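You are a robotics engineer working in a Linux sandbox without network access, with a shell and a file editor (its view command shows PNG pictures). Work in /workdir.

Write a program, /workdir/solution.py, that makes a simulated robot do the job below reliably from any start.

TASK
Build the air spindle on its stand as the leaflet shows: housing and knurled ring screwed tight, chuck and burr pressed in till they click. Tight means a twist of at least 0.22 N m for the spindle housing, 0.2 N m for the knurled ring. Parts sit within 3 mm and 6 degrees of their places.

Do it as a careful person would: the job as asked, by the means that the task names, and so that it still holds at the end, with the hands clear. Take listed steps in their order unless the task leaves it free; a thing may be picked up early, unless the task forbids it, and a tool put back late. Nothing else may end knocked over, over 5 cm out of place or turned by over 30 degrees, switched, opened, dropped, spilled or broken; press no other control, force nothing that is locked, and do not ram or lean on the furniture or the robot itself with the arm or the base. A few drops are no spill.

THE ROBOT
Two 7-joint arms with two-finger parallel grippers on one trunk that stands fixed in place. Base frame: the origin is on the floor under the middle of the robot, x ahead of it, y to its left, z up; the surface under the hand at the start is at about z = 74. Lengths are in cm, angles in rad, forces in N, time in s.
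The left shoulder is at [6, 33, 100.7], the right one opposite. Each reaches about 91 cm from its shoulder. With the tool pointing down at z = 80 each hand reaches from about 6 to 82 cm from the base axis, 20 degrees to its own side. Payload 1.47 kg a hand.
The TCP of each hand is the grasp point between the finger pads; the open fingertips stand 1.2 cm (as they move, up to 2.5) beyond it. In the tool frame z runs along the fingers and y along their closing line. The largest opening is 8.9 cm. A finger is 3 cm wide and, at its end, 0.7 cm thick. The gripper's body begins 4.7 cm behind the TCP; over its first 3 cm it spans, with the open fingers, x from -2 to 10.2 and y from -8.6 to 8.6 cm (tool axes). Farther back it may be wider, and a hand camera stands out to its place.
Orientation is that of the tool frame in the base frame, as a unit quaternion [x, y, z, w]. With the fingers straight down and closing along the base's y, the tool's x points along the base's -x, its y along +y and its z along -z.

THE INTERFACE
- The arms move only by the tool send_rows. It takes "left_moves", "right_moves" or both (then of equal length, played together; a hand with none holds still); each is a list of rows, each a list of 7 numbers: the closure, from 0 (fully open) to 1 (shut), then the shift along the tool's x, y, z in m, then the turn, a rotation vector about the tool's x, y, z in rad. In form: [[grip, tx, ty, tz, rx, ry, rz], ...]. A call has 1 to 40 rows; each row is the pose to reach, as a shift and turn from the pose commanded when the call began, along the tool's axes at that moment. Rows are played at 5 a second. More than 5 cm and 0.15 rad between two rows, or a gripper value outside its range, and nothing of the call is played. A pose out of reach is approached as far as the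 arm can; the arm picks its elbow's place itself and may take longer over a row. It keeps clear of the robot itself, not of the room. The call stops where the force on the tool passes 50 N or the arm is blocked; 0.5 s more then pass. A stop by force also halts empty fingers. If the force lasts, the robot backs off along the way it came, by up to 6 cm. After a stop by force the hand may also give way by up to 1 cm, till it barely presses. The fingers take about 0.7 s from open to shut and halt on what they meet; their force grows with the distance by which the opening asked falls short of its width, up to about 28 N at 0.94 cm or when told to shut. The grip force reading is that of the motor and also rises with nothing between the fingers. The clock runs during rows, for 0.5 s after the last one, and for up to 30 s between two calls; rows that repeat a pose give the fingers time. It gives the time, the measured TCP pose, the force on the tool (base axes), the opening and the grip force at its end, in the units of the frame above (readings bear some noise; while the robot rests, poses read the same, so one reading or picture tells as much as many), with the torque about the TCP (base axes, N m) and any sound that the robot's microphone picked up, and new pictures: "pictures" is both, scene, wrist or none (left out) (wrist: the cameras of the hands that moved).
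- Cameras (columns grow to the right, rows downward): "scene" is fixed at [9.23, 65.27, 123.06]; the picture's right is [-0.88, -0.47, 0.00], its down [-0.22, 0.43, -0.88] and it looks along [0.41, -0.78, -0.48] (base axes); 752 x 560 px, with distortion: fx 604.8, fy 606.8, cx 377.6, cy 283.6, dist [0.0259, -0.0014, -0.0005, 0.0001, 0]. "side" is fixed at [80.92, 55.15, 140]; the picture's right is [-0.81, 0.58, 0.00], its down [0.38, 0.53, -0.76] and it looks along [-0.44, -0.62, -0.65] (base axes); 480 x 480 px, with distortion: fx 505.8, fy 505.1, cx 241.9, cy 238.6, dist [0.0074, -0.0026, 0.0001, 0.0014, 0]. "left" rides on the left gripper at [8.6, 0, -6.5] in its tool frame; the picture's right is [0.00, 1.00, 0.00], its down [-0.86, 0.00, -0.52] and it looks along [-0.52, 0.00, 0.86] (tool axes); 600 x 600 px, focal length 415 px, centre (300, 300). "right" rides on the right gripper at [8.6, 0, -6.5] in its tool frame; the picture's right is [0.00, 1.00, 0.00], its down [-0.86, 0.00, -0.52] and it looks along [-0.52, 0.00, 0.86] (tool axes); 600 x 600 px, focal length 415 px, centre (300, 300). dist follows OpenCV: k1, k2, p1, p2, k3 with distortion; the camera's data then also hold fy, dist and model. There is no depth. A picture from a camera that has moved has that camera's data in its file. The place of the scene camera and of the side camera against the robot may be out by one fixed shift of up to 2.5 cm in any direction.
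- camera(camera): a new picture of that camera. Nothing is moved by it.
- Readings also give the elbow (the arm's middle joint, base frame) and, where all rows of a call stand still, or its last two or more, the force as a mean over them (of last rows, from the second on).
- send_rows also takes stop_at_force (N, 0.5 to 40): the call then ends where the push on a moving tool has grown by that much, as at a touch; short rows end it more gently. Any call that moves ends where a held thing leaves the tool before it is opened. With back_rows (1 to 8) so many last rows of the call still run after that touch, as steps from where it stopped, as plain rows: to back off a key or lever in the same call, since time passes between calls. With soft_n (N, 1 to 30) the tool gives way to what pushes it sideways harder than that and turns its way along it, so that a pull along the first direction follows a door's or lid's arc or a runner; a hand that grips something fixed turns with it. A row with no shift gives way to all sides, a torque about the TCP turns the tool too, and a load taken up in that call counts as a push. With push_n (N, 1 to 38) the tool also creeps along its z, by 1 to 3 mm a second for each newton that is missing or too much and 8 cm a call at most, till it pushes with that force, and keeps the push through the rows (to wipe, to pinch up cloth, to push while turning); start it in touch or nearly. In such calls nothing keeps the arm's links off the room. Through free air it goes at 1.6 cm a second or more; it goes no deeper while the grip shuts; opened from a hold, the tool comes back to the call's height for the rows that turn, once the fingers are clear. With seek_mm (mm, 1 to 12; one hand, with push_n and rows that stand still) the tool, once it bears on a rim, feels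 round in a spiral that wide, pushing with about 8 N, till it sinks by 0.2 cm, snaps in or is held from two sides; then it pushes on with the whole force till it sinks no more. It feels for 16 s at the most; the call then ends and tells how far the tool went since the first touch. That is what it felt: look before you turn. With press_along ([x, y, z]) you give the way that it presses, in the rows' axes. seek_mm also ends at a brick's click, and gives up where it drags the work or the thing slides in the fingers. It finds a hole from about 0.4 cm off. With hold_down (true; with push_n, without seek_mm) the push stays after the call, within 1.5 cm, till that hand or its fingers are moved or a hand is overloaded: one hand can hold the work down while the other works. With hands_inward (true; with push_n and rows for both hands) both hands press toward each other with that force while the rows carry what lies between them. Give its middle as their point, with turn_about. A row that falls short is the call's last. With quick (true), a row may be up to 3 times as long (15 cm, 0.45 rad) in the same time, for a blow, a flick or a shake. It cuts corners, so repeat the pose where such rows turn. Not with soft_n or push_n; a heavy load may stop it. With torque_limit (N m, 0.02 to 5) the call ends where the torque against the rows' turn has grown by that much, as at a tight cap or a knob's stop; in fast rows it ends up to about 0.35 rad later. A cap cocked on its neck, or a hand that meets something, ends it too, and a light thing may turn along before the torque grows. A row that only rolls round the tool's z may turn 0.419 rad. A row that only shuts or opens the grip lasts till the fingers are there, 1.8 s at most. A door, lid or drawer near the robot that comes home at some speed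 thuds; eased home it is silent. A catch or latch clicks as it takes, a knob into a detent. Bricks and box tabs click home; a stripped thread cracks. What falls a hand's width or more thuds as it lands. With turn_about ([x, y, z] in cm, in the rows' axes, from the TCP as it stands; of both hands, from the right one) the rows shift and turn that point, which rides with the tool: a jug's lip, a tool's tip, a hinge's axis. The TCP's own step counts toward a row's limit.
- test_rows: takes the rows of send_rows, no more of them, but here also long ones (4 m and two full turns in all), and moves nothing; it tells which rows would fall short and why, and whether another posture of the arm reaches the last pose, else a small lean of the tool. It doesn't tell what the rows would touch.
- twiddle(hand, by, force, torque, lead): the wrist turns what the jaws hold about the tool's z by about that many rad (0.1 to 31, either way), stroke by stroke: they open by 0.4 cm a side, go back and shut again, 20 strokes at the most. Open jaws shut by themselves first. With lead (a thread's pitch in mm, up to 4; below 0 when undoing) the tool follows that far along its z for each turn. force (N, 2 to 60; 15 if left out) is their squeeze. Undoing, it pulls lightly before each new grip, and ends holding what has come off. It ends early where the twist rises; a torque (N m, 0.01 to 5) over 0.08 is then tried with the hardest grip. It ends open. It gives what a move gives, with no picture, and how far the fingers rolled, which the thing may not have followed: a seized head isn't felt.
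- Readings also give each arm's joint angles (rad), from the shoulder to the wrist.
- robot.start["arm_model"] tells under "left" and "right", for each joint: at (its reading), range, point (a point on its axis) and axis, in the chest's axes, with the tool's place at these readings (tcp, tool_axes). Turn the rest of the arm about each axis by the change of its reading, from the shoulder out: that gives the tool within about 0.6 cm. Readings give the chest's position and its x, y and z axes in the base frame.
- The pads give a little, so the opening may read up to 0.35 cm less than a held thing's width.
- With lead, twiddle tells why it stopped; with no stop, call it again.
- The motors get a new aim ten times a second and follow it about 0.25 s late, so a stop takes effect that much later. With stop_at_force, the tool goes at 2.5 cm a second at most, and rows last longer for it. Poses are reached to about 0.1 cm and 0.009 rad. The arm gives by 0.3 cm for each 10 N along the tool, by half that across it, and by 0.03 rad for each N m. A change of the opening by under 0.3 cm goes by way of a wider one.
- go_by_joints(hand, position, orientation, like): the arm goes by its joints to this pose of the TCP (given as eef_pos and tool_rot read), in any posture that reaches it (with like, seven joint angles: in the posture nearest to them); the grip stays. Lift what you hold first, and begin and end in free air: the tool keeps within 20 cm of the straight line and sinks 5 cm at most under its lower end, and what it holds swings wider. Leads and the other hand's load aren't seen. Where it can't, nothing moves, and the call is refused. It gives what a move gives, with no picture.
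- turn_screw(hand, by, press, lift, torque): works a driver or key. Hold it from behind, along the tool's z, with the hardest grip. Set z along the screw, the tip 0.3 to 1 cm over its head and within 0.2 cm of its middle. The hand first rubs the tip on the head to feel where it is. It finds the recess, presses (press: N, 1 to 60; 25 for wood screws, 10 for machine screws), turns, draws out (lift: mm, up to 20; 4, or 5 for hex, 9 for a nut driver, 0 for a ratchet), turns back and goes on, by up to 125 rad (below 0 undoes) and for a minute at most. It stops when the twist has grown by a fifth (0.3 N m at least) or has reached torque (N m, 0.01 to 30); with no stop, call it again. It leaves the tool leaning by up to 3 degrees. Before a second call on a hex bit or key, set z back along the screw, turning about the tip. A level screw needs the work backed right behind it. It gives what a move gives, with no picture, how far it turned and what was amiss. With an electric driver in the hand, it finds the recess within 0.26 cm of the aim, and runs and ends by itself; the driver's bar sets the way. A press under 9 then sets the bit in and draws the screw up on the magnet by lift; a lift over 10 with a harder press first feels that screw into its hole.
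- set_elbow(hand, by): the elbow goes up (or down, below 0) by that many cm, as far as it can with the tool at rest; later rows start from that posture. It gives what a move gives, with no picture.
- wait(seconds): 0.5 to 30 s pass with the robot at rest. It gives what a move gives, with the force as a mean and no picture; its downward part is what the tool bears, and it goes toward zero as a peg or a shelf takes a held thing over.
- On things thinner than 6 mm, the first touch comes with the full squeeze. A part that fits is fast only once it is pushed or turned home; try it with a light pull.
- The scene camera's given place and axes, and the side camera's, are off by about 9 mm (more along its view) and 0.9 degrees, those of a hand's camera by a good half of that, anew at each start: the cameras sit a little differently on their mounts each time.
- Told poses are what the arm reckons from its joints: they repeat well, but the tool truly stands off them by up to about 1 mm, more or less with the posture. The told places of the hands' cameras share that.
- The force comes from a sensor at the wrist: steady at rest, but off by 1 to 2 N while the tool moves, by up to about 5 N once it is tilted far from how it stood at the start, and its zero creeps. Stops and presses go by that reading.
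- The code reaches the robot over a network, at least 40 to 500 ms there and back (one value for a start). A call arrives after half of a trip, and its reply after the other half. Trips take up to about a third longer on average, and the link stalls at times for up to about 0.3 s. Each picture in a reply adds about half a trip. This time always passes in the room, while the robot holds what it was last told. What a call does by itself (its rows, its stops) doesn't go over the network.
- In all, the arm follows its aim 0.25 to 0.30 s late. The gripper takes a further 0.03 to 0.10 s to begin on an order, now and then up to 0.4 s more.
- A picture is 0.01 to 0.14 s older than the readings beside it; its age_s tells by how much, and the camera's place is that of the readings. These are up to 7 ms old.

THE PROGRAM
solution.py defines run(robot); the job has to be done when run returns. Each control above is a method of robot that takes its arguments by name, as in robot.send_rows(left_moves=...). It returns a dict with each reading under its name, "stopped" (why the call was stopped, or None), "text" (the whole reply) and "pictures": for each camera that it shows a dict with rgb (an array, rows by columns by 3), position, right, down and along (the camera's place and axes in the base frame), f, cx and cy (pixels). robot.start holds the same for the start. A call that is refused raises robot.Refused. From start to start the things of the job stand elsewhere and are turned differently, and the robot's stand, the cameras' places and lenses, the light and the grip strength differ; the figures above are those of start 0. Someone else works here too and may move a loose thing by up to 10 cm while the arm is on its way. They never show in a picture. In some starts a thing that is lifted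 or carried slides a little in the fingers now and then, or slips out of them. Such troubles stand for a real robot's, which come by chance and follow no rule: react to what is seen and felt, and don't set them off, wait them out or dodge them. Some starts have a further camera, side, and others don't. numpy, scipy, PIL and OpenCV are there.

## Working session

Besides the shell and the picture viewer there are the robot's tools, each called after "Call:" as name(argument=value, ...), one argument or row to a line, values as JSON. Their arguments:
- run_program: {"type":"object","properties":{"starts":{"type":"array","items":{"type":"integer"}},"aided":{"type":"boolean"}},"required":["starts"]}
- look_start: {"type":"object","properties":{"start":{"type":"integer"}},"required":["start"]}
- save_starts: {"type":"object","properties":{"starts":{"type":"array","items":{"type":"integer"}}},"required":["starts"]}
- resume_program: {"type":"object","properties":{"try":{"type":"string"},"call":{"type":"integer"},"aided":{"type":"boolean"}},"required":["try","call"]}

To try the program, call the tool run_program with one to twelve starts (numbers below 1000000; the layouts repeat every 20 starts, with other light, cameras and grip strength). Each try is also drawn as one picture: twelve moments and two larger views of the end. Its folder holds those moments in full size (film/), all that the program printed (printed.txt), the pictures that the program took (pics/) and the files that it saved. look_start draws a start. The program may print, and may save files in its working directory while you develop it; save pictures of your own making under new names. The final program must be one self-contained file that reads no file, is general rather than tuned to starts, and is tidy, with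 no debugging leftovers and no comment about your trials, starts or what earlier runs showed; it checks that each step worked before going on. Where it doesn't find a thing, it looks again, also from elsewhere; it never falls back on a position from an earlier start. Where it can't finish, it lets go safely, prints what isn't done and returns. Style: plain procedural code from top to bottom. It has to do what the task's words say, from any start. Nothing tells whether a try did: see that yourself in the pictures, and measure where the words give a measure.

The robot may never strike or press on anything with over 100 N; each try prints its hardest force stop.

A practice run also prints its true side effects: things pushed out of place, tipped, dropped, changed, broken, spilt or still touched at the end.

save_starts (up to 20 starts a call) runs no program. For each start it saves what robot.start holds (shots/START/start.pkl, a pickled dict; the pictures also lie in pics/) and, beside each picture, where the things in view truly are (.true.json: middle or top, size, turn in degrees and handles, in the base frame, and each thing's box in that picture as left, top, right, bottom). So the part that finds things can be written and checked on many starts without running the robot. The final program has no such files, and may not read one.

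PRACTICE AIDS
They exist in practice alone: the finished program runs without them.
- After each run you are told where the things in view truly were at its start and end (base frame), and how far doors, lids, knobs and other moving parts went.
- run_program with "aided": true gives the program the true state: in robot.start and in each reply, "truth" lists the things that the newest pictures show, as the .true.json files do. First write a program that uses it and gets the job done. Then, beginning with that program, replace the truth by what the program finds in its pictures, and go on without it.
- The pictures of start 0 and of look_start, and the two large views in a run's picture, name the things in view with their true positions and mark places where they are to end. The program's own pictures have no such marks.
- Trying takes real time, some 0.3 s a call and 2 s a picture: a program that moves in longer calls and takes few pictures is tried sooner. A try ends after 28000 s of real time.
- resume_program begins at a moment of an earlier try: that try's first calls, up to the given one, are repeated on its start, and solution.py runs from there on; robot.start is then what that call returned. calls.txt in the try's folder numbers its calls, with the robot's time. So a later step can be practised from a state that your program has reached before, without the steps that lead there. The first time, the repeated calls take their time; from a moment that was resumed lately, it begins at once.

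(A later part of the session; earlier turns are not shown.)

```bash
cd /workdir; grep -e TEST -e SLID -e 'gap.*grip' -e SEEN -e PICK -e 'TOUCH burr' -e SEEK runs/018_start26/dbg.txt | sed 's/  */ /g' | cut -c1-150 | grep -v 'reach left'; grep -e heard runs/018_start26/dbg.txt | sed 's/  */ /g; s/F .*heard/ heard/' | cut -c1-140 | tail -8
```

```text
1010.8 TEST reach right 64 62.9 every row is in reach
1010.8 TEST reach right 65 63.7 every row is in reach
1010.8 TEST reach right 65.5 64.1 every row is in reach
1010.8 TEST reach right 66 64.5 every row is in reach
1010.8 TEST reach right 66.5 64.9 every row is in reach
1010.8 TEST reach right 67 65.4 right hand would fall short: row 4 (row 4: the arm is stretched; short by 0.6 cm and 0.035 rad; no clear posture reach
1019.7 PICK burr right seen [ 59.6 -20.51 74.75] [0.04 0.03 0. ] up 1.00 score 0.35 share 0.35
1024.8 gap 1.08 grip [0.02 0.01 5.09] -> [-0.13 -0. 5.09] 0.50
1036.5 TOUCH burr 0.89 [ 0.01 -0.05]
1042.1 SEEK burr -0.80 [ 0.07 -0.04]
1042.1 TEST 0 [-0. -0. 0.] True 10 s {'snap'}
1048.3 TEST pull 3 {'snap'} True
1050.1 TEST pull 4 {'snap'} True
1052.1 TEST pull 6 {'snap'} True
1054.2 TEST pull 9 {'snap'} False
1061.4 TOUCH burr 0.94 [ 0.01 -0.02]
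1075.2 SEEK burr -0.77 [-0.15 -0.07]
1075.2 TEST 0 [ 0.14 -0.04 0. ] True 18 s set()
1082.8 TOUCH burr 0.89 [-0.04 -0.08]
1088.7 SEEK burr -0.74 [-0.09 0.05]
1088.7 TEST 0 [0. 0. 0.] True 10 s set()
1096.3 TOUCH burr 0.95 [ 0.02 -0.05]
1104.3 SEEK burr -0.85 [-0.18 -0.12]
1104.3 TEST 0 [ 0.14 -0.05 0. ] True 12 s {'snap'}
1111.7 TOUCH burr 0.93 [-0.05 -0.01]
1119.1 SEEK burr -0.74 [-0.01 -0.13]
1119.1 TEST 0 [-0. 0. 0.] True 12 s set()
1126.5 TOUCH burr 0.95 [-0.04 0.01]
1134.6 SEEK burr -0.73 [-0.05 -0.08]
1134.6 TEST 0 [-0.13 0.07 0. ] True 12 s set()
1142.0 TOUCH burr 0.89 [-0.03 -0.04]
1147.8 SEEK burr -0.74 [ 0.05 -0.03]
1147.8 TEST 0 [ 0. -0. 0.] True 10 s set()
1155.1 TOUCH burr 0.95 [-0.02 -0.06]
1163.2 SEEK burr -0.73 [ 0.08 -0.23]
1163.2 TEST 0 [-0.13 0.08 0. ] True 12 s set()
1170.8 TOUCH burr 0.87 [-0.01 -0.04]
1176.2 SEEK burr -0.72 [0.03 0.03]
1176.2 TEST 0 [-0. -0. 0.] True 10 s set()
1183.5 TOUCH burr 0.93 [ 0.03 -0.03]
1192.6 SEEK burr -0.73 [-0.21 0.09]
1192.6 TEST 0 [0.15 0.03 0. ] True 13 s set()
1201.8 TOUCH burr 0.90 [ 0.02 -0.08]
1207.5 SEEK burr -0.75 [-0.03 -0.14]
1215.0 SEEN burr ['0.00/0.81', '0.39/0.49']
1215.0 TEST built 20
1217.7 PICK burr right seen [50.5 -0.98 93.91] [-0. -0.05 -0. ] up 1.00 score 0.32 share 0.65
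1222.8 gap 1.08 grip [-1.04 -0.02 4.92] -> [-1.12 -0. 4.92] 0.44
1230.5 TOUCH burr -0.43 [-0.02 -0.02]
1230.5 TEST -20 [ 0. -0. 0.] True 5 s set()
1236.9 TEST pull 3 {'snap'} False
1238.9 TEST pull 4 {'snap'} False
1241.0 TEST pull 6 {'snap'} False
1243.1 TEST pull 9 {'snap'} False
1245.3 SLID? burr [-0.3 -0.03 -0.05] [ 2.7 -7.7] 0.66>0.66
1250.2 TOUCH burr 0.13 [0.07 0.03]
1250.2 TEST -20 [-0.15 -0.04 0. ] True 5 s set()
1257.9 TOUCH burr 0.12 [0.05 0.02]
1257.9 TEST -20 [-0. 0. 0.] True 5 s set()
1265.4 TOUCH burr 0.11 [0.04 0.04]
1265.4 TEST -20 [ 0.04 -0.15 0. ] True 5 s set()
1272.9 TOUCH burr 0.13 [-0. 0.05]
1272.9 TEST -20 [-0. 0. 0.] True 5 s set()
1280.5 TOUCH burr 0.15 [ 0.01 -0.01]
1300.0 SEEK burr -1.09 [-0.13 0.31]
1300.0 TEST -20 [-0.14 0.04 0. ] True 24 s set()
1304.9 SLID? burr [-0.09 0.02 -0.05] [-0.5 -4.4] 0.42>0.42
1310.0 TOUCH burr 0.14 [ 0.03 -0.04]
1315.9 SEEK burr -1.03 [-0.2 0.07]
1334.7 SEEN burr ['0.00/0.39', '0.49/0.35']
1036.5 #11 send_ro r 2 {'push_n': 1.6, 'press_along': [0.013, 0.01, 1.0], 'seek_mm': 3} [50.6, -0.79, 99.09]  heard: snap | stopped in row 2
1052.1 #17 send_ro r 6 {'stop_at_force': 9} [50.64, -0.72, 99.63]  heard: pop
1096.3 #29 send_ro r 2 {'push_n': 1.6, 'press_along': [-0.007, -0.004, 1.0], 'seek_mm': 3} [50.46, -0.93, 99.04]  heard: snap | stopped in r
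1104.3 #30 send_ro r 11 {'stop_at_force': 20} [50.47, -0.94, 103.39]  heard: pop
1207.5 #59 send_ro r 8 {'push_n': 12, 'press_along': [-0.007, -0.007, 1.0]} [50.53, -0.89, 99.05]  heard: snap
1222.8 #69 send_ro r 8 [50.45, -1.52, 103.35]  heard: pop, pop
1230.5 #72 send_ro r 8 {'push_n': 12, 'press_along': [-0.328, 0.001, 0.945]} [50.75, -1.54, 98.83]  heard: snap
1332.7 #107 send_ro r 6 [50.25, -1.86, 103.43]  heard: thud
```

```bash
cd /workdir; ls; wc -l src/*.py
```

```text
base0.py
build.sh
dbg.py
dev.py
ed.py
env.sh
lf.sh
lg.sh
lst.py
m1.py
m2.py
mont.py
odd.py
off.py
ov.py
pics
pv.py
runs
shots
solution.py
src
start0
t1.py
t10.py
t11.py
t12.py
t13.py
t14.py
t15.py
t16.py
t17.py
t18.py
t19.py
t2.py
t20.py
t21.py
t22.py
t23.py
t24.py
t25.py
t26.py
t27.py
t28.py
t29.py
t3.py
t30.py
t31.py
t32.py
t33.py
t34.py
t35.py
t36.py
t37.py
t4.py
t5.py
t6.py
t7.py
t8.py
t9.py
v
x_burr.py
x_stress.py
   15 src/00_head.py
  126 src/10_parts.py
  161 src/20_edges.py
  156 src/30_shapes.py
  384 src/40_find.py
  271 src/50_move.py
   91 src/60_survey.py
  459 src/70_pick.py
  247 src/80_build.py
   75 src/90_run.py
 1985 total
```

```bash
cd /workdir; cat src/00_head.py src/10_parts.py; cat build.sh
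```

```text
"""Build the air spindle on its stand as the leaflet shows. Lengths are in cm, forces in N.

The hand cameras are calibrated on their own fingers. Parts and fixtures are found by fitting their outlines
to the pictures. Each part is then picked, measured in the hand, set in by feel and checked in its place.
"""
import functools
import itertools

import cv2
import numpy as np
from numpy.linalg import norm
from scipy.spatial.transform import Rotation

cv2.setNumThreads(1)

# ---------------------------------------------------------------- the robot

HANDS = {"left": 1, "right": -1}
OPEN_GAP = 8.88
MOUNT = np.array([[0, -0.856, -0.517, 8.6], [1, 0, 0, 0], [0, -0.517, 0.856, -6.4], [0, 0, 0, 1]])
DOWN = np.diag([-1.0, 1.0, -1.0])
WRIST_LENGTH, WRIST_OFFSET, WRIST_RADIUS, ARM_REACH = 24.7, 7.6, 6.0, 63.7
ELBOW_UP = [-0.63, -0.5, 0.0, 2.5, 0.0, 1.15]
BENCH_Z = 74.0
TALLEST = 10.5

# ---------------------------------------------------------------- the parts
# profile: the section of a round part as (radius, height), from the foot round the outside to the bore.

ROTOR = [(0, 0), (0.38, 0), (0.495, 0.12), (0.495, 0.8), (1.69, 0.8), (1.69, 4.67), (0.495, 4.67), (0.495, 7.2),
         (0.36, 7.33), (0, 7.33)]
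SHAPES = {
    "piston": dict(
        colour="brass", filled=0.45,
        profile=[(0, 0.03), (0.445, 0.03), (0.445, 0.9), (0.445, 1.08), (0.445, 1.94), (0, 1.94)]),
    "bronze plate": dict(
        colour="brass", profile=[(0, 0.03), (1.05, 0.03), (1.05, 1.63), (2.47, 1.63), (2.47, 2.41), (2.03, 2.42),
                                 (2.03, 2.73), (1.43, 2.73), (1.34, 2.62), (1.34, 1.92), (0, 1.92)]),
    "bearing": dict(
        colour="red", filled=0.2, profile=[(0.57, 0.03), (0.75, 0.01), (1.09, 0.01), (1.27, 0.05), (1.27, 0.79),
                                           (1.09, 0.83), (0.75, 0.83), (0.57, 0.81)]),
    "rotor": dict(colour="steel", profile=ROTOR),
    "slots": dict(colour="steel", profile=ROTOR),
    "liner": dict(
        colour="blue", profile=[(1.87, 0.27), (2.15, 0.27), (2.15, 0.01), (2.48, 0.04), (2.48, 4.56), (2.15, 4.6),
                                (2.15, 4.34), (1.87, 4.34)]),
    "vane": dict(colour="fibre", size=(0.98, 0.3, 3.76)),
    "red plate": dict(
        colour="red", profile=[(0.58, 0), (2.05, 0), (2.05, 0.32), (2.48, 0.32), (2.48, 1.06), (1.43, 1.08),
                               (1.33, 0.99), (1.33, 0.6), (0.58, 0.6)]),
    "housing": dict(
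        colour="green", profile=[(2.6, 0), (2.96, 0.04), (2.96, 8.9), (2.86, 9.0), (2.52, 9.0), (2.52, 9.74),
                                 (1.9, 9.78), (1.9, 8.98), (0.7, 8.98), (0.7, 8.5), (2.6, 8.5)]),
    "nose": dict(
        colour="olive", profile=[(0, 0.03), (1.74, 0.03), (1.74, 0.8), (1.2, 0.8), (1.2, 5.3), (1.02, 5.54),
                                 (0.4, 5.54), (0.4, 6.63), (0, 6.63)]),
    "bellows": dict(
        colour="black", profile=[(1.9, 0), (2.46, 0), (2.46, 0.16), (2.2, 0.16), (1.36, 2.38), (1.28, 2.38)]),
    "ring": dict(
        colour="steel", profile=[(2.6, 0.02), (2.92, 0.05), (2.92, 1.34), (2.18, 1.38), (2.18, 1.15), (2.6, 1.15)]),
    "chuck": dict(
        colour="black", profile=[(0.45, 0.02), (0.87, 0.03), (0.89, 3.03), (0.36, 3.06), (0.36, 1.5), (0.45, 1.5)]),
    "burr": dict(
        colour="black", profile=[(0, 0.02), (0.28, 0.02), (0.29, 3.39), (0.56, 3.39), (0.29, 4.5), (0, 5.04)]),
    "base": dict(
        colour="black", profile=[(0, 1.2), (3.66, 1.2), (3.66, 1.58), (3.0, 1.6), (3.0, 4.0), (2.49, 4.0),
                                 (2.49, 4.94), (1.1, 4.9), (1.1, 2.9), (0, 2.9)]),
    "fitting": dict(colour="brass", profile=[(0, 0), (0.65, 0), (0.6, 2.6), (0, 2.6)]),
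    "stand": dict(colour="steel", size=(9.91, 12.33, 1.2)),
    "long rack": dict(colour="wood", size=(3.6, 15.6, 2.0)),
    "short rack": dict(colour="wood", size=(4.85, 10.4, 2.2)),
    "leaflet": dict(colour="steel", size=(0.3, 42.0, 30.0)),
}
# How a standing part is taken: its width there, the height of the fingertips on it, and how far it sits off the
# fingers' middle toward the camera. A vane sits at their edge, so that they pass the rotor's shaft.
GRIPS = {
    "piston": (0.9, 1.15, 0), "bronze plate": (5.0, 1.2, 0), "bearing": (2.6, 0.3, 0), "rotor": (3.4, 3.0, 0),
    "liner": (5.0, 2.8, 0), "vane": (0.3, 2.5, 1.05), "red plate": (5.0, 0.4, 0), "housing": (6.0, 5.6, 0),
    "nose": (2.4, 2.8, 0), "bellows": (4.2, 0.35, 0), "ring": (5.9, 0.3, 0), "chuck": (1.8, 1.5, 0),
    "burr": (1.1, 2.65, 0),
}
# How a fallen part is taken to be passed to the other hand: its width there, and how far from its foot the
# fingers may reach.
FOOT_GRIPS = {
    "piston": (0.9, 0.9), "bronze plate": (5.0, 2.45), "bearing": (2.6, 0.6), "rotor": (3.4, 2.7), "liner": (5.0, 2.5),
    "vane": (1.0, 2.2), "red plate": (5.0, 0.9), "housing": (6.0, 4.8), "nose": (3.5, 2.4), "bellows": (4.9, 1.0),
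    "ring": (5.9, 1.1), "chuck": (1.8, 1.2), "burr": (0.6, 2.2),
}
# The height on a part at which it is pinched when it is only to be taken to a better place.
PINCH_HEIGHTS = {
    "piston": 1.0, "bronze plate": 2.0, "bearing": 0.45, "rotor": 3.4, "liner": 2.5, "vane": 2.0, "red plate": 0.7,
    "housing": 5.0, "nose": 3.7, "bellows": 0.6, "ring": 0.7, "chuck": 1.6, "burr": 1.6,
}
# The leaflet's steps: the part, the height of its foot above the bench when it is home, that at which it comes
# to rest before it is made fast, and that of a face which stops the fingertips, so that it slides home by itself.
STEPS = [("piston", 4.0, 4.0, 5.0)] * 4 + [
    ("bronze plate", 4.38, 4.38, 0), ("bearing", 6.3, 6.3, 7.08), ("rotor", 6.35, 6.35, 0), ("liner", 6.78, 6.78, 0),
] + [("vane", 7.22, 7.22, 11.4)] * 4 + [
    ("red plate", 11.08, 11.08, 0), ("bearing", 11.68, 11.68, 12.18), ("housing", 4.03, 4.7, 0),
    ("nose", 13.04, 13.04, 0), ("bellows", 13.8, 13.8, 0), ("ring", 13.15, 13.49, 0), ("chuck", 18.62, 18.62, 0),
    ("burr", 19.91, 20.8, 0)]
SCREWED, CLICKED = ("housing", "ring"), ("chuck", "burr")
# Parts that shift easily in the fingers are set in gently: forces of the first touch and the search, its width in mm.
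FEELING = {"vane": (4, 6, 2), "burr": (4, 1.6, 3)}
THREAD_PITCH_MM, TIGHT = 1.5, 0.3
COUNTS = {"housing": 1, "liner": 1, "red plate": 1, "bronze plate": 1, "bellows": 1, "bearing": 2, "ring": 1,
          "rotor": 1, "nose": 1, "chuck": 1, "piston": 4, "vane": 4, "burr": 1}
REVERSIBLE = ("piston", "bearing", "liner", "vane")
FLAT_ENDED = REVERSIBLE + ("red plate", "ring", "chuck")
WOBBLY, SLENDER = ("rotor", "vane", "nose", "burr"), ("nose", "chuck", "burr")
PISTON_BORES = [(1.28, 1.28), (1.28, -1.28), (-1.28, 1.28), (-1.28, -1.28)]
VANE_CIRCLE, ROUNDING, BURR_RIM = 1.28, np.array([0.05, 0, 0.05]), 3.39
RACK_SLOTS = {"vane": ("long rack", (-5.4, -1.8, 1.8, 5.4), 0.78), "burr": ("short rack", (-2.5, 2.5), 0.75)}

# Ranges of log(red / green), log(green / blue) and log(brightness), each less that of the bench.
COLOURS = {
    "bench": ((-0.05, 0.05), (-0.06, 0.06), (-0.8, 0.6)),
    "brass": ((0.06, 0.45), (0.38, 3), (-1.6, 2)),
    "red": ((0.33, 3), (-0.25, 0.16), (-1.4, 2)),
    "blue": ((-3, -0.06), (-3, -0.12), (-2.2, 2)),
    "green": ((-3, -0.12), (0.0, 3), (-2.2, 2)),
    "fibre": ((0.33, 1.0), (0.14, 0.9), (-1.5, 2)),
    "olive": ((-0.07, 0.07), (0.05, 0.35), (-1.2, 2)),
    "steel": ((-0.1, 0.08), (-0.35, -0.04), (-1.4, 2)),
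    "black": ((-0.2, 0.22), (-0.5, 0.22), (-5, -0.85)),
    "wood": ((0.11, 0.33), (0.08, 0.5), (-1.5, 2)),
}
GLARING_BRASS = ((-0.16, 0.2), (0.14, 3), (0.06, 2))

CERTAIN, CLEAR, SURE, LIKELY = 0.75, 0.5, 0.4, 0.2
RAY_STEPS = np.geomspace(0.05, 12, 36).astype(np.float32)[:, None]

# ---------------------------------------------------------------- what is known so far

readings, tool, closure, held = {}, {}, {hand: 0.0 for hand in HANDS}, {}
told_mount, mount_error = {hand: MOUNT for hand in HANDS}, {hand: np.zeros(6) for hand in HANDS}
bench_tint, hand_lean, sounds = {}, {}, set()
fixtures, loose, lost, built = [], [], [], []
mistaken, barred = [], []


#!/bin/sh
# build.sh [extra.py]  -> debug build;  build.sh final -> clean build
cd /workdir
if [ "$1" = final ]; then cat src/*.py | grep -v 'dbg(' > solution.py; else cat src/*.py dbg.py $1 > solution.py; fi
python3 -c "import solution"
```

```bash
cd /workdir; cat src/50_move.py src/60_survey.py
```

```text
# ---------------------------------------------------------------- moving the arms

class Trouble(Exception):
    """A step did not go as it should."""


def pose_in(reply, hand):
    return frame(Rotation.from_quat(reply[hand + "_tool_rot"]).as_matrix(), reply[hand + "_eef_pos"])


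def note(reply):
    readings.update({name: value for name, value in reply.items() if name != "pictures"})
    sounds.update(sound for sound in ("snap", "click") if sound in str(reply.get("heard")))
    tool.update({hand: pose_in(reply, hand) for hand in HANDS})
    return reply


def gap_of(hand):
    return readings[hand + "_finger_gap"]


def pointing(yaw, lean=0.0):
    """The tool's axes: fingers down and the camera toward the robot, leant toward the camera, then turned."""
    return turn("z", yaw) @ turn("y", -lean) @ DOWN


def yaw_of(pose):
    return np.degrees(np.arctan2(-pose[0, 1], pose[1, 1]))


def to_wrist(hand, pose):
    return pose[:3, 3] - WRIST_LENGTH * pose[:3, 2] - (6, 33 * HANDS[hand], 100.7)


def arm_heading(hand, pose):
    x, y, _ = to_wrist(hand, pose)
    return np.degrees(np.arctan2(y, x))


def roll_of(hand, pose):
    """Roughly the last joint's angle, in degrees from one end of its range."""
    return (yaw_of(pose) - arm_heading(hand, pose)) % 360


def wrist_of(hand, pose):
    """Where the wrist's middle joint is: behind the tool, and off its axis toward the shoulder."""
    outward = unit(to_wrist(hand, pose) @ pose[:3, :3] * (1, 1, 0))
    return apply(pose, -WRIST_OFFSET * outward - (0, 0, WRIST_LENGTH))


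def stretch(hand, pose):
    """How far the wrist's middle joint is from the shoulder."""
    x, y, z = to_wrist(hand, pose) @ pose[:3, :3]
    return np.hypot(np.hypot(x, y) - WRIST_OFFSET, z)


def wrist_clear_at(pose):
    """The height of the tool from which on the wrist passes over all parts, however the arm is bent."""
    bulge = WRIST_RADIUS + WRIST_OFFSET * norm(pose[:2, 2])
    return max([BENCH_Z + TALLEST] + [top_of(thing) for thing in built[-4:]]) + bulge + WRIST_LENGTH * pose[2, 2]


def reachable(hand, pose):
    """Whether the arm gets there with its camera clear of the trunk and of the other hand, and has not failed there."""
    x, y, _ = apply(pose, MOUNT[:3, 3])
    failed = any(hand == owner and norm(pose[:2, 3] - other[:2, 3]) < 2 and norm(pose[:3, :3] - other[:3, :3]) < 0.5
                 for owner, other in barred)
    return (14 < stretch(hand, pose) < ARM_REACH and 20 < roll_of(hand, pose) < 340
            and (x > 19 or abs(y) > 28) and HANDS[hand] * pose[1, 3] > -28 and not failed)


def between(start, end, share):
    swing = Rotation.from_rotvec(share * rotvec(inverse(start) @ end)).as_matrix()
    return frame(start[:3, :3] @ swing, start[:3, 3] + share * (end[:3, 3] - start[:3, 3]))


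def steps_to(start, end, step=4.5):
    count = int(max(norm(end[:3, 3] - start[:3, 3]) / step, norm(rotvec(inverse(start) @ end)) / 0.145)) + 1
    return [between(start, end, (k + 1) / count) for k in range(count)]


def rows_of(hand, poses):
    relative = [inverse(tool[hand]) @ pose for pose in poses]
    return [[float(closure[hand]), *(pose[:3, 3] / 100).tolist(), *rotvec(pose).tolist()] for pose in relative]


def play(robot, hand, poses, **options):
    """Lead the tool through the poses, one a row. Tells why the arm stopped, or None."""
    for first in range(0, len(poses), 40):
        if first:
            tool[hand] = poses[first - 1]
        reply = note(robot.send_rows(**{hand + "_moves": rows_of(hand, poses[first:first + 40])}, **options))
        if reply["stopped"]:
            return reply["stopped"]
    return None


def move(robot, hand, pose, step=4.5, **options):
    return play(robot, hand, steps_to(tool[hand], pose, step), **options)


def feel(robot, hand, poses, force):
    """Lead the tool slowly through the poses till it meets something. Tells whether it did."""
    stopped = play(robot, hand, poses, stop_at_force=force)
    if stopped and "as much as was asked" not in stopped:
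        raise Trouble(stopped)
    return bool(stopped)


def set_gap(robot, hand, gap):
    closure[hand] = np.clip(1 - gap / OPEN_GAP, 0, 1)
    note(robot.send_rows(**{hand + "_moves": [[float(closure[hand])] + [0.0] * 6]}))
    return gap_of(hand)


def press_down(robot, hand, force, rows, **options):
    """Press straight down with this force for so many rows' time."""
    moves = {hand + "_moves": [[float(closure[hand])] + [0.0] * 6] * rows}
    note(robot.send_rows(**moves, push_n=force, press_along=(-tool[hand][2, :3]).round(3).tolist(), **options))


def look(robot, hand):
    view = make_view(hand, robot.camera(camera=hand)["pictures"][hand], gap_of(hand))
    tool[hand] = view["tool"]
    return view


def hand_boxes(gap):
    """The hand as boxes in the tool's frame with y taken without sign: finger, links, body, camera, wrist."""
    half, tip = gap / 2, tip_reach(gap)
    return np.array([
        [(-1.6, half, tip - 4), (1.6, half + 0.7, tip)], [(-0.9, half, tip - 4), (0.9, half + 1.4, tip - 1.1)],
        [(-1.6, half, -5), (1.6, half + 2.2, tip - 3.5)], [(-1.7, half, -9), (1.7, half + 3.4, tip - 5.2)],
        [(-1.7, 0, -9.5), (1.7, half + 5, -4.7)], [(-3, 0, -17), (3, 5.4, -4.7)], [(3, 0, -13), (10.3, 1.8, -4.6)],
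        [(-6.2, 0, -13), (0, 3, -8.4)], [(-4.6, 0, -31), (4.6, 4.6, -11)]])


def distance_to(boxes, points):
    outside = np.maximum(np.maximum(boxes[:, :1] - points, points - boxes[:, 1:]), 0)
    return np.sqrt((outside * outside).sum(2).min(1, initial=400.0))


def clearance(pose, gap, points, load=None):
    """How near the hand and what it holds come to the points. The hand's bulk is given more room than its fingers."""
    local = apply(inverse(pose), points)
    local = local[(np.hypot(local[:, 0], local[:, 1]) < 13) & (local[:, 2] < 15)]
    folded = np.float32(local[local[:, 2] < 5])
    folded[:, 1] = np.abs(folded[:, 1])
    nearest = (distance_to(np.float32(hand_boxes(gap)), folded) - (0, 0, 0.1, 0.3, 0.3, 0.3, 0.5, 0.5, 1)).min()
    if load:
        inner = apply(inverse(load["grip"]), local)
        nearest = min(nearest, distance_to(np.array([bounds(load["kind"])]), inner)[0])
    return nearest


def obstacles(near, radius=22.0, without=()):
    """Points on everything known within the radius of a place."""
    things = [thing for thing in fixtures + loose + built if not any(thing is other for other in without)]
    points = np.vstack([apply(thing["pose"], skin_of(thing["kind"], 1.0 if thing["kind"] == "leaflet" else 0.45))
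                        for thing in things] + [np.zeros((0, 3))])
    return points[norm(points[:, :2] - near[:2], axis=1) < radius]


def lowest_of(pose, gap, load=None):
    """The height of the lowest point of the fingers, and that of the rest of the hand or of what it holds."""
    lows = [apply(pose, box_corners(low * (1, 0, 1) - high * (0, 1, 0), high))[:, 2].min() for low, high in hand_boxes(gap)]
    if load:
        lows.append(apply(pose @ load["grip"], skin_of(load["kind"], 0.45))[:, 2].min())
    return min(lows[:3]), min(lows[3:])


def swing(hand, start, end, step):
    """Poses from start to end that roll the hand the way its last joint allows."""
    joint = np.degrees(readings[hand + "_joint angles"][6]) * HANDS[hand] + 180
    roll = joint + wrap(roll_of(hand, start) - joint)
    yaw = roll_of(hand, end) - roll + wrap(arm_heading(hand, end) - arm_heading(hand, start))
    unrolled = end @ frame(turn("z", yaw))
    angle = np.hypot(np.radians(yaw), norm(rotvec(inverse(start) @ unrolled)))
    count = int(max(norm(end[:3, 3] - start[:3, 3]) / step, angle / 0.14)) + 1
    return [between(start, unrolled, share) @ frame(turn("z", -yaw * share)) for share in np.arange(1, count + 1) / count]


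def way_over(hand, goal, gap, bend, points):
    """Poses to the goal on an arc that bends aside by so much, each high enough to clear all on the way to it."""
    start, load = tool[hand], held.get(hand)
    solid = load or dict(kind="ring", grip=frame(pos=(0, 0, 1)))
    way = [start] + swing(hand, start, goal, 3.3 if load else 4.5)
    aside = bend * unit(np.cross(goal[:3, 3] - start[:3, 3], (0, 0, 1)))
    way = [shifted(pose, *aside * np.sin(angle)) for pose, angle in zip(way, np.linspace(0, np.pi, len(way)))]
    heights = []
    for before, after in zip(way, way[1:]):
        height = min(start[2, 3], goal[2, 3]) if load else min(before[2, 3], after[2, 3])
        for pose in (before, between(before, after, 0.5), after):
            hanging = pose[2, 3] - min(lowest_of(pose, gap, load))
            height = max(height, BENCH_Z + (2.5 if load else TALLEST) + hanging, wrist_clear_at(pose))
            while height < BENCH_Z + 35 and (room := clearance(at_height(pose, height), gap, points, solid)) < 1.3:
                height += 1.6 - room
        heights.append(height)
    heights = np.minimum(np.maximum.accumulate(heights), np.maximum.accumulate(heights[::-1])[::-1])
    corners = np.maximum(np.r_[start[2, 3], heights], np.r_[heights, goal[2, 3]])
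    slope = np.arange(len(corners))
    corners = (corners - 4.5 * np.abs(slope - slope[:, None])).max(1)
    return [at_height(pose, height) for pose, height in zip(way, corners)]


def awkwardness(hand, way, points):
    """A way is the worse for carrying, the longer and higher it is and the more of it leads over other things."""
    total = 0.0
    for before, pose in zip(way, way[1:]):
        part = dict(kind=held[hand]["kind"], pose=pose @ held[hand]["grip"])
        over = norm(points[:, :2] - middle_of(part)[:2], axis=1).min(initial=20) < radius_of(part["kind"]) + 1.5
        outside = pose[0, 3] < fixtures[0]["pose"][0, 3] - 17 or stretch(hand, pose) > ARM_REACH
        total += norm(pose[:3, 3] - before[:3, 3]) * (bottom_of(part) - BENCH_Z + 8 * over + 40 * outside)
    return total


def glide(robot, hand, poses):
    """Lead the tool through free air. While it leans, go a few rows at a time and keep the elbow from sinking."""
    leaning = max(pose[2, 2] for pose in poses) > -0.8
    count = 10 if leaning else len(poses)
    for first in range(0, len(poses), count):
        check(play(robot, hand, poses[first:first + count]))
        if leaning and readings[hand + "_elbow"][2] < 112 and stretch(hand, tool[hand]) < 58:
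            note(robot.set_elbow(hand=hand, by=10))


def travel(robot, hand, goal, gap=None):
    """Go to the goal over or round all that is in the way. An empty hand may change its gap as it goes."""
    start, speed = tool[hand], 2.4 if hand in held else 4.8
    distance = norm(start[:2, 3] - goal[:2, 3])
    points = obstacles((start[:3, 3] + goal[:3, 3]) / 2, distance / 2 + 22)[::2]
    bends = np.array([0, 1, -1, 2, -2, 3, -3]) * min(4, distance / 6) if hand in held and distance > 8 else [0]
    ways = [way_over(hand, goal, max(gap_of(hand), gap or 0), bend, points) for bend in bends]
    way = min(ways, key=lambda way: awkwardness(hand, way, points)) if hand in held else ways[0]
    rise = steps_to(start, way[0], 2.0) + way[:1] if way[0][2, 3] > start[2, 3] + 0.2 else []
    if gap is not None:
        if rise and abs(gap - gap_of(hand)) > 0.3:
            check(play(robot, hand, rise))
            tool[hand], rise = rise[-1], []
        closure[hand] = np.clip(1 - gap / OPEN_GAP, 0, 1)
    across = [pose for before, after in zip(way, way[1:]) for pose in steps_to(before, after, speed)]
    glide(robot, hand, rise + across + way[-1:] + steps_to(way[-1], goal, min(speed, 3.0)))
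    if norm(tool[hand][:3, 3] - goal[:3, 3]) > 0.8 or norm(rotvec(inverse(tool[hand]) @ goal)) > 0.06:
        barred.append((hand, goal))
        raise Trouble("the arm fell short of its goal")


def check(stopped):
    if stopped:
        raise Trouble(stopped)


def park(robot, hand):
    """Take the hand to its own side, out of the other's way, and bring its elbow back up if it has drifted aside."""
    side = HANDS[hand]
    if norm(tool[hand][:3, 3] - (32, 52 * side, 98)) > 2:
        roll = np.clip(roll_of(hand, tool[hand]), 60, 300)
        travel(robot, hand, frame(pointing(roll + 36 * side), (32, 52 * side, 98)))
    if elbow_drift(hand) > 0.5:
        note(robot.go_by_joints(hand=hand, position=readings[hand + "_eef_pos"], orientation=readings[hand + "_tool_rot"],
                                like=ELBOW_UP + [readings[hand + "_joint angles"][6]]))


def elbow_drift(hand):
    return abs(readings[hand + "_joint angles"][2])


def other_hand(hand):
    return "left" if hand == "right" else "right"


# ---------------------------------------------------------------- looking over the bench

def look_down_on(robot, hand, x, y, height):
    """A picture from straight above a place, or from as near to that as the arm reaches."""
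    axes = pointing(90 * HANDS[hand], -31)
    pose = frame(axes, (x, y, BENCH_Z + height) - axes @ MOUNT[:3, 3])
    while stretch(hand, pose) > ARM_REACH:
        pose = shifted(pose, *-unit(to_wrist(hand, pose)[:2]))
    travel(robot, hand, pose, OPEN_GAP)
    return look(robot, hand)


def first_view(robot, hand):
    """The hand's picture at the start. A told place of the camera that is off by more than the noise is allowed for."""
    picture = robot.start["pictures"][hand]
    told = apply(inverse(pose_in(robot.start, hand)), picture["position"])
    if norm(told - MOUNT[:3, 3]) > 0.16:
        told_mount[hand] = frame(MOUNT[:3, :3], told)
    view = make_view(hand, picture, robot.start[hand + "_finger_gap"])
    calibrate(hand, [view])
    return view


def overview(robot, middle, offset):
    """Pictures of the whole bench round its middle, by both hands."""
    views = []
    for hand, side in HANDS.items():
        park(robot, other_hand(hand))
        for x, y in ((-10, 29), (8, 27), (0, 6)):
            views.append(look_down_on(robot, hand, min(middle[0] + x + offset, 68), middle[1] + side * (y + offset), 38))
    return views


def find_fixtures(views):
    if not find("stand", 1, views, fixtures):
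        raise Trouble("the stand is nowhere to be seen")
    stand = frame(turn("z", wrap(yaw_of(fixtures[0]["pose"]), 180)), (*fixtures[0]["pose"][:2, 3], BENCH_Z))
    fixtures[:] = [dict(kind="stand", pose=stand), dict(kind="base", pose=stand)]
    fixtures.append(dict(kind="fitting", pose=stand @ frame(turn("y", 90), (3.0, 0, 2.7))))
    find("long rack", 2, views, fixtures)
    find("short rack", 1, views, fixtures)


def survey(robot, offset):
    """Calibrate the cameras and find the fixtures and all parts."""
    first = [first_view(robot, hand) for hand in HANDS]
    fixtures.clear()
    stands = find("stand", 1, first, [])
    views = overview(robot, stands[0]["pose"][:2, 3] if stands else (52, 0), offset)
    for hand in HANDS:
        own = [view for view in first + views if view["hand"] == hand]
        if not calibrate(hand, own):
            raise Trouble(f"the {hand} camera does not show its fingers clearly")
        bench_tint[hand] = np.median([view["bench"] for view in own], axis=0)
    find_fixtures(views)
    fixtures.append(find_leaflet(views + first, fixtures[0]["pose"]))
    for kind, count in COUNTS.items():
        missing = count - len(find(kind, count, views + first, loose))
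        lost.extend(dict(kind=kind, pose=fixtures[0]["pose"]) for _ in range(missing))
    dbg("SURVEY", len(fixtures), len(loose), [t["kind"] for t in loose if not upright(t)], [t["kind"] for t in lost])


def search(robot, thing):
    """Look for a lost part: round the place where it was last seen and in its seat, then over the whole bench."""
    kind, stand = thing["kind"], fixtures[0]["pose"][:2, 3]
    at_work = norm(middle_of(thing)[:2] - stand) < 12
    last = (middle_of(thing)[:2] + 3 * at_work * stand) / (1 + 3 * at_work)
    places = [stand + (x, y) for x in (-11, 11) for y in (-32, -11, 11, 32)] + [stand + (0, -58), stand + (0, 58)]
    places.sort(key=lambda place: norm(place - last))
    views, seated = [], dict(score=0.0)
    for number, place in enumerate([last - 4, last + 5] + places):
        x, y = np.clip(place, (32, -62), (min(68, stand[0] + 14), 62))
        hand = "left" if (y if number > 1 else last[1]) > 0 else "right"
        park(robot, other_hand(hand))
        views.append(look_down_on(robot, hand, x, y, max(38 if number > 1 else 31, top_of_work() - BENCH_Z + 19)))
        if number == 1 and at_work and kind == STEPS[len(built)][0]:
            seated = max((seen_in_seat(views, seat) for seat in open_seats()), key=lambda seen: seen["score"])
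        if seated["score"] > CLEAR:
            break
        least = LIKELY if number > len(places) else SURE
        if number and find(kind, 1, views, loose, max(least, seated["score"])):
            dbg("FOUND", kind, middle_of(loose[-1]), "up %.2f score %.2f views %d" % (loose[-1]["pose"][2, 2], loose[-1]["score"], len(views)))
            check_work(views[:2 * at_work], [])
            return
    if seated["score"] < 0.3:
        mistaken.clear()
        raise Trouble(f"the {kind} is nowhere to be seen")
    dbg("FOUND", kind, "in seat", seated["home"], seated["score"])
    take_stock(seated)
```

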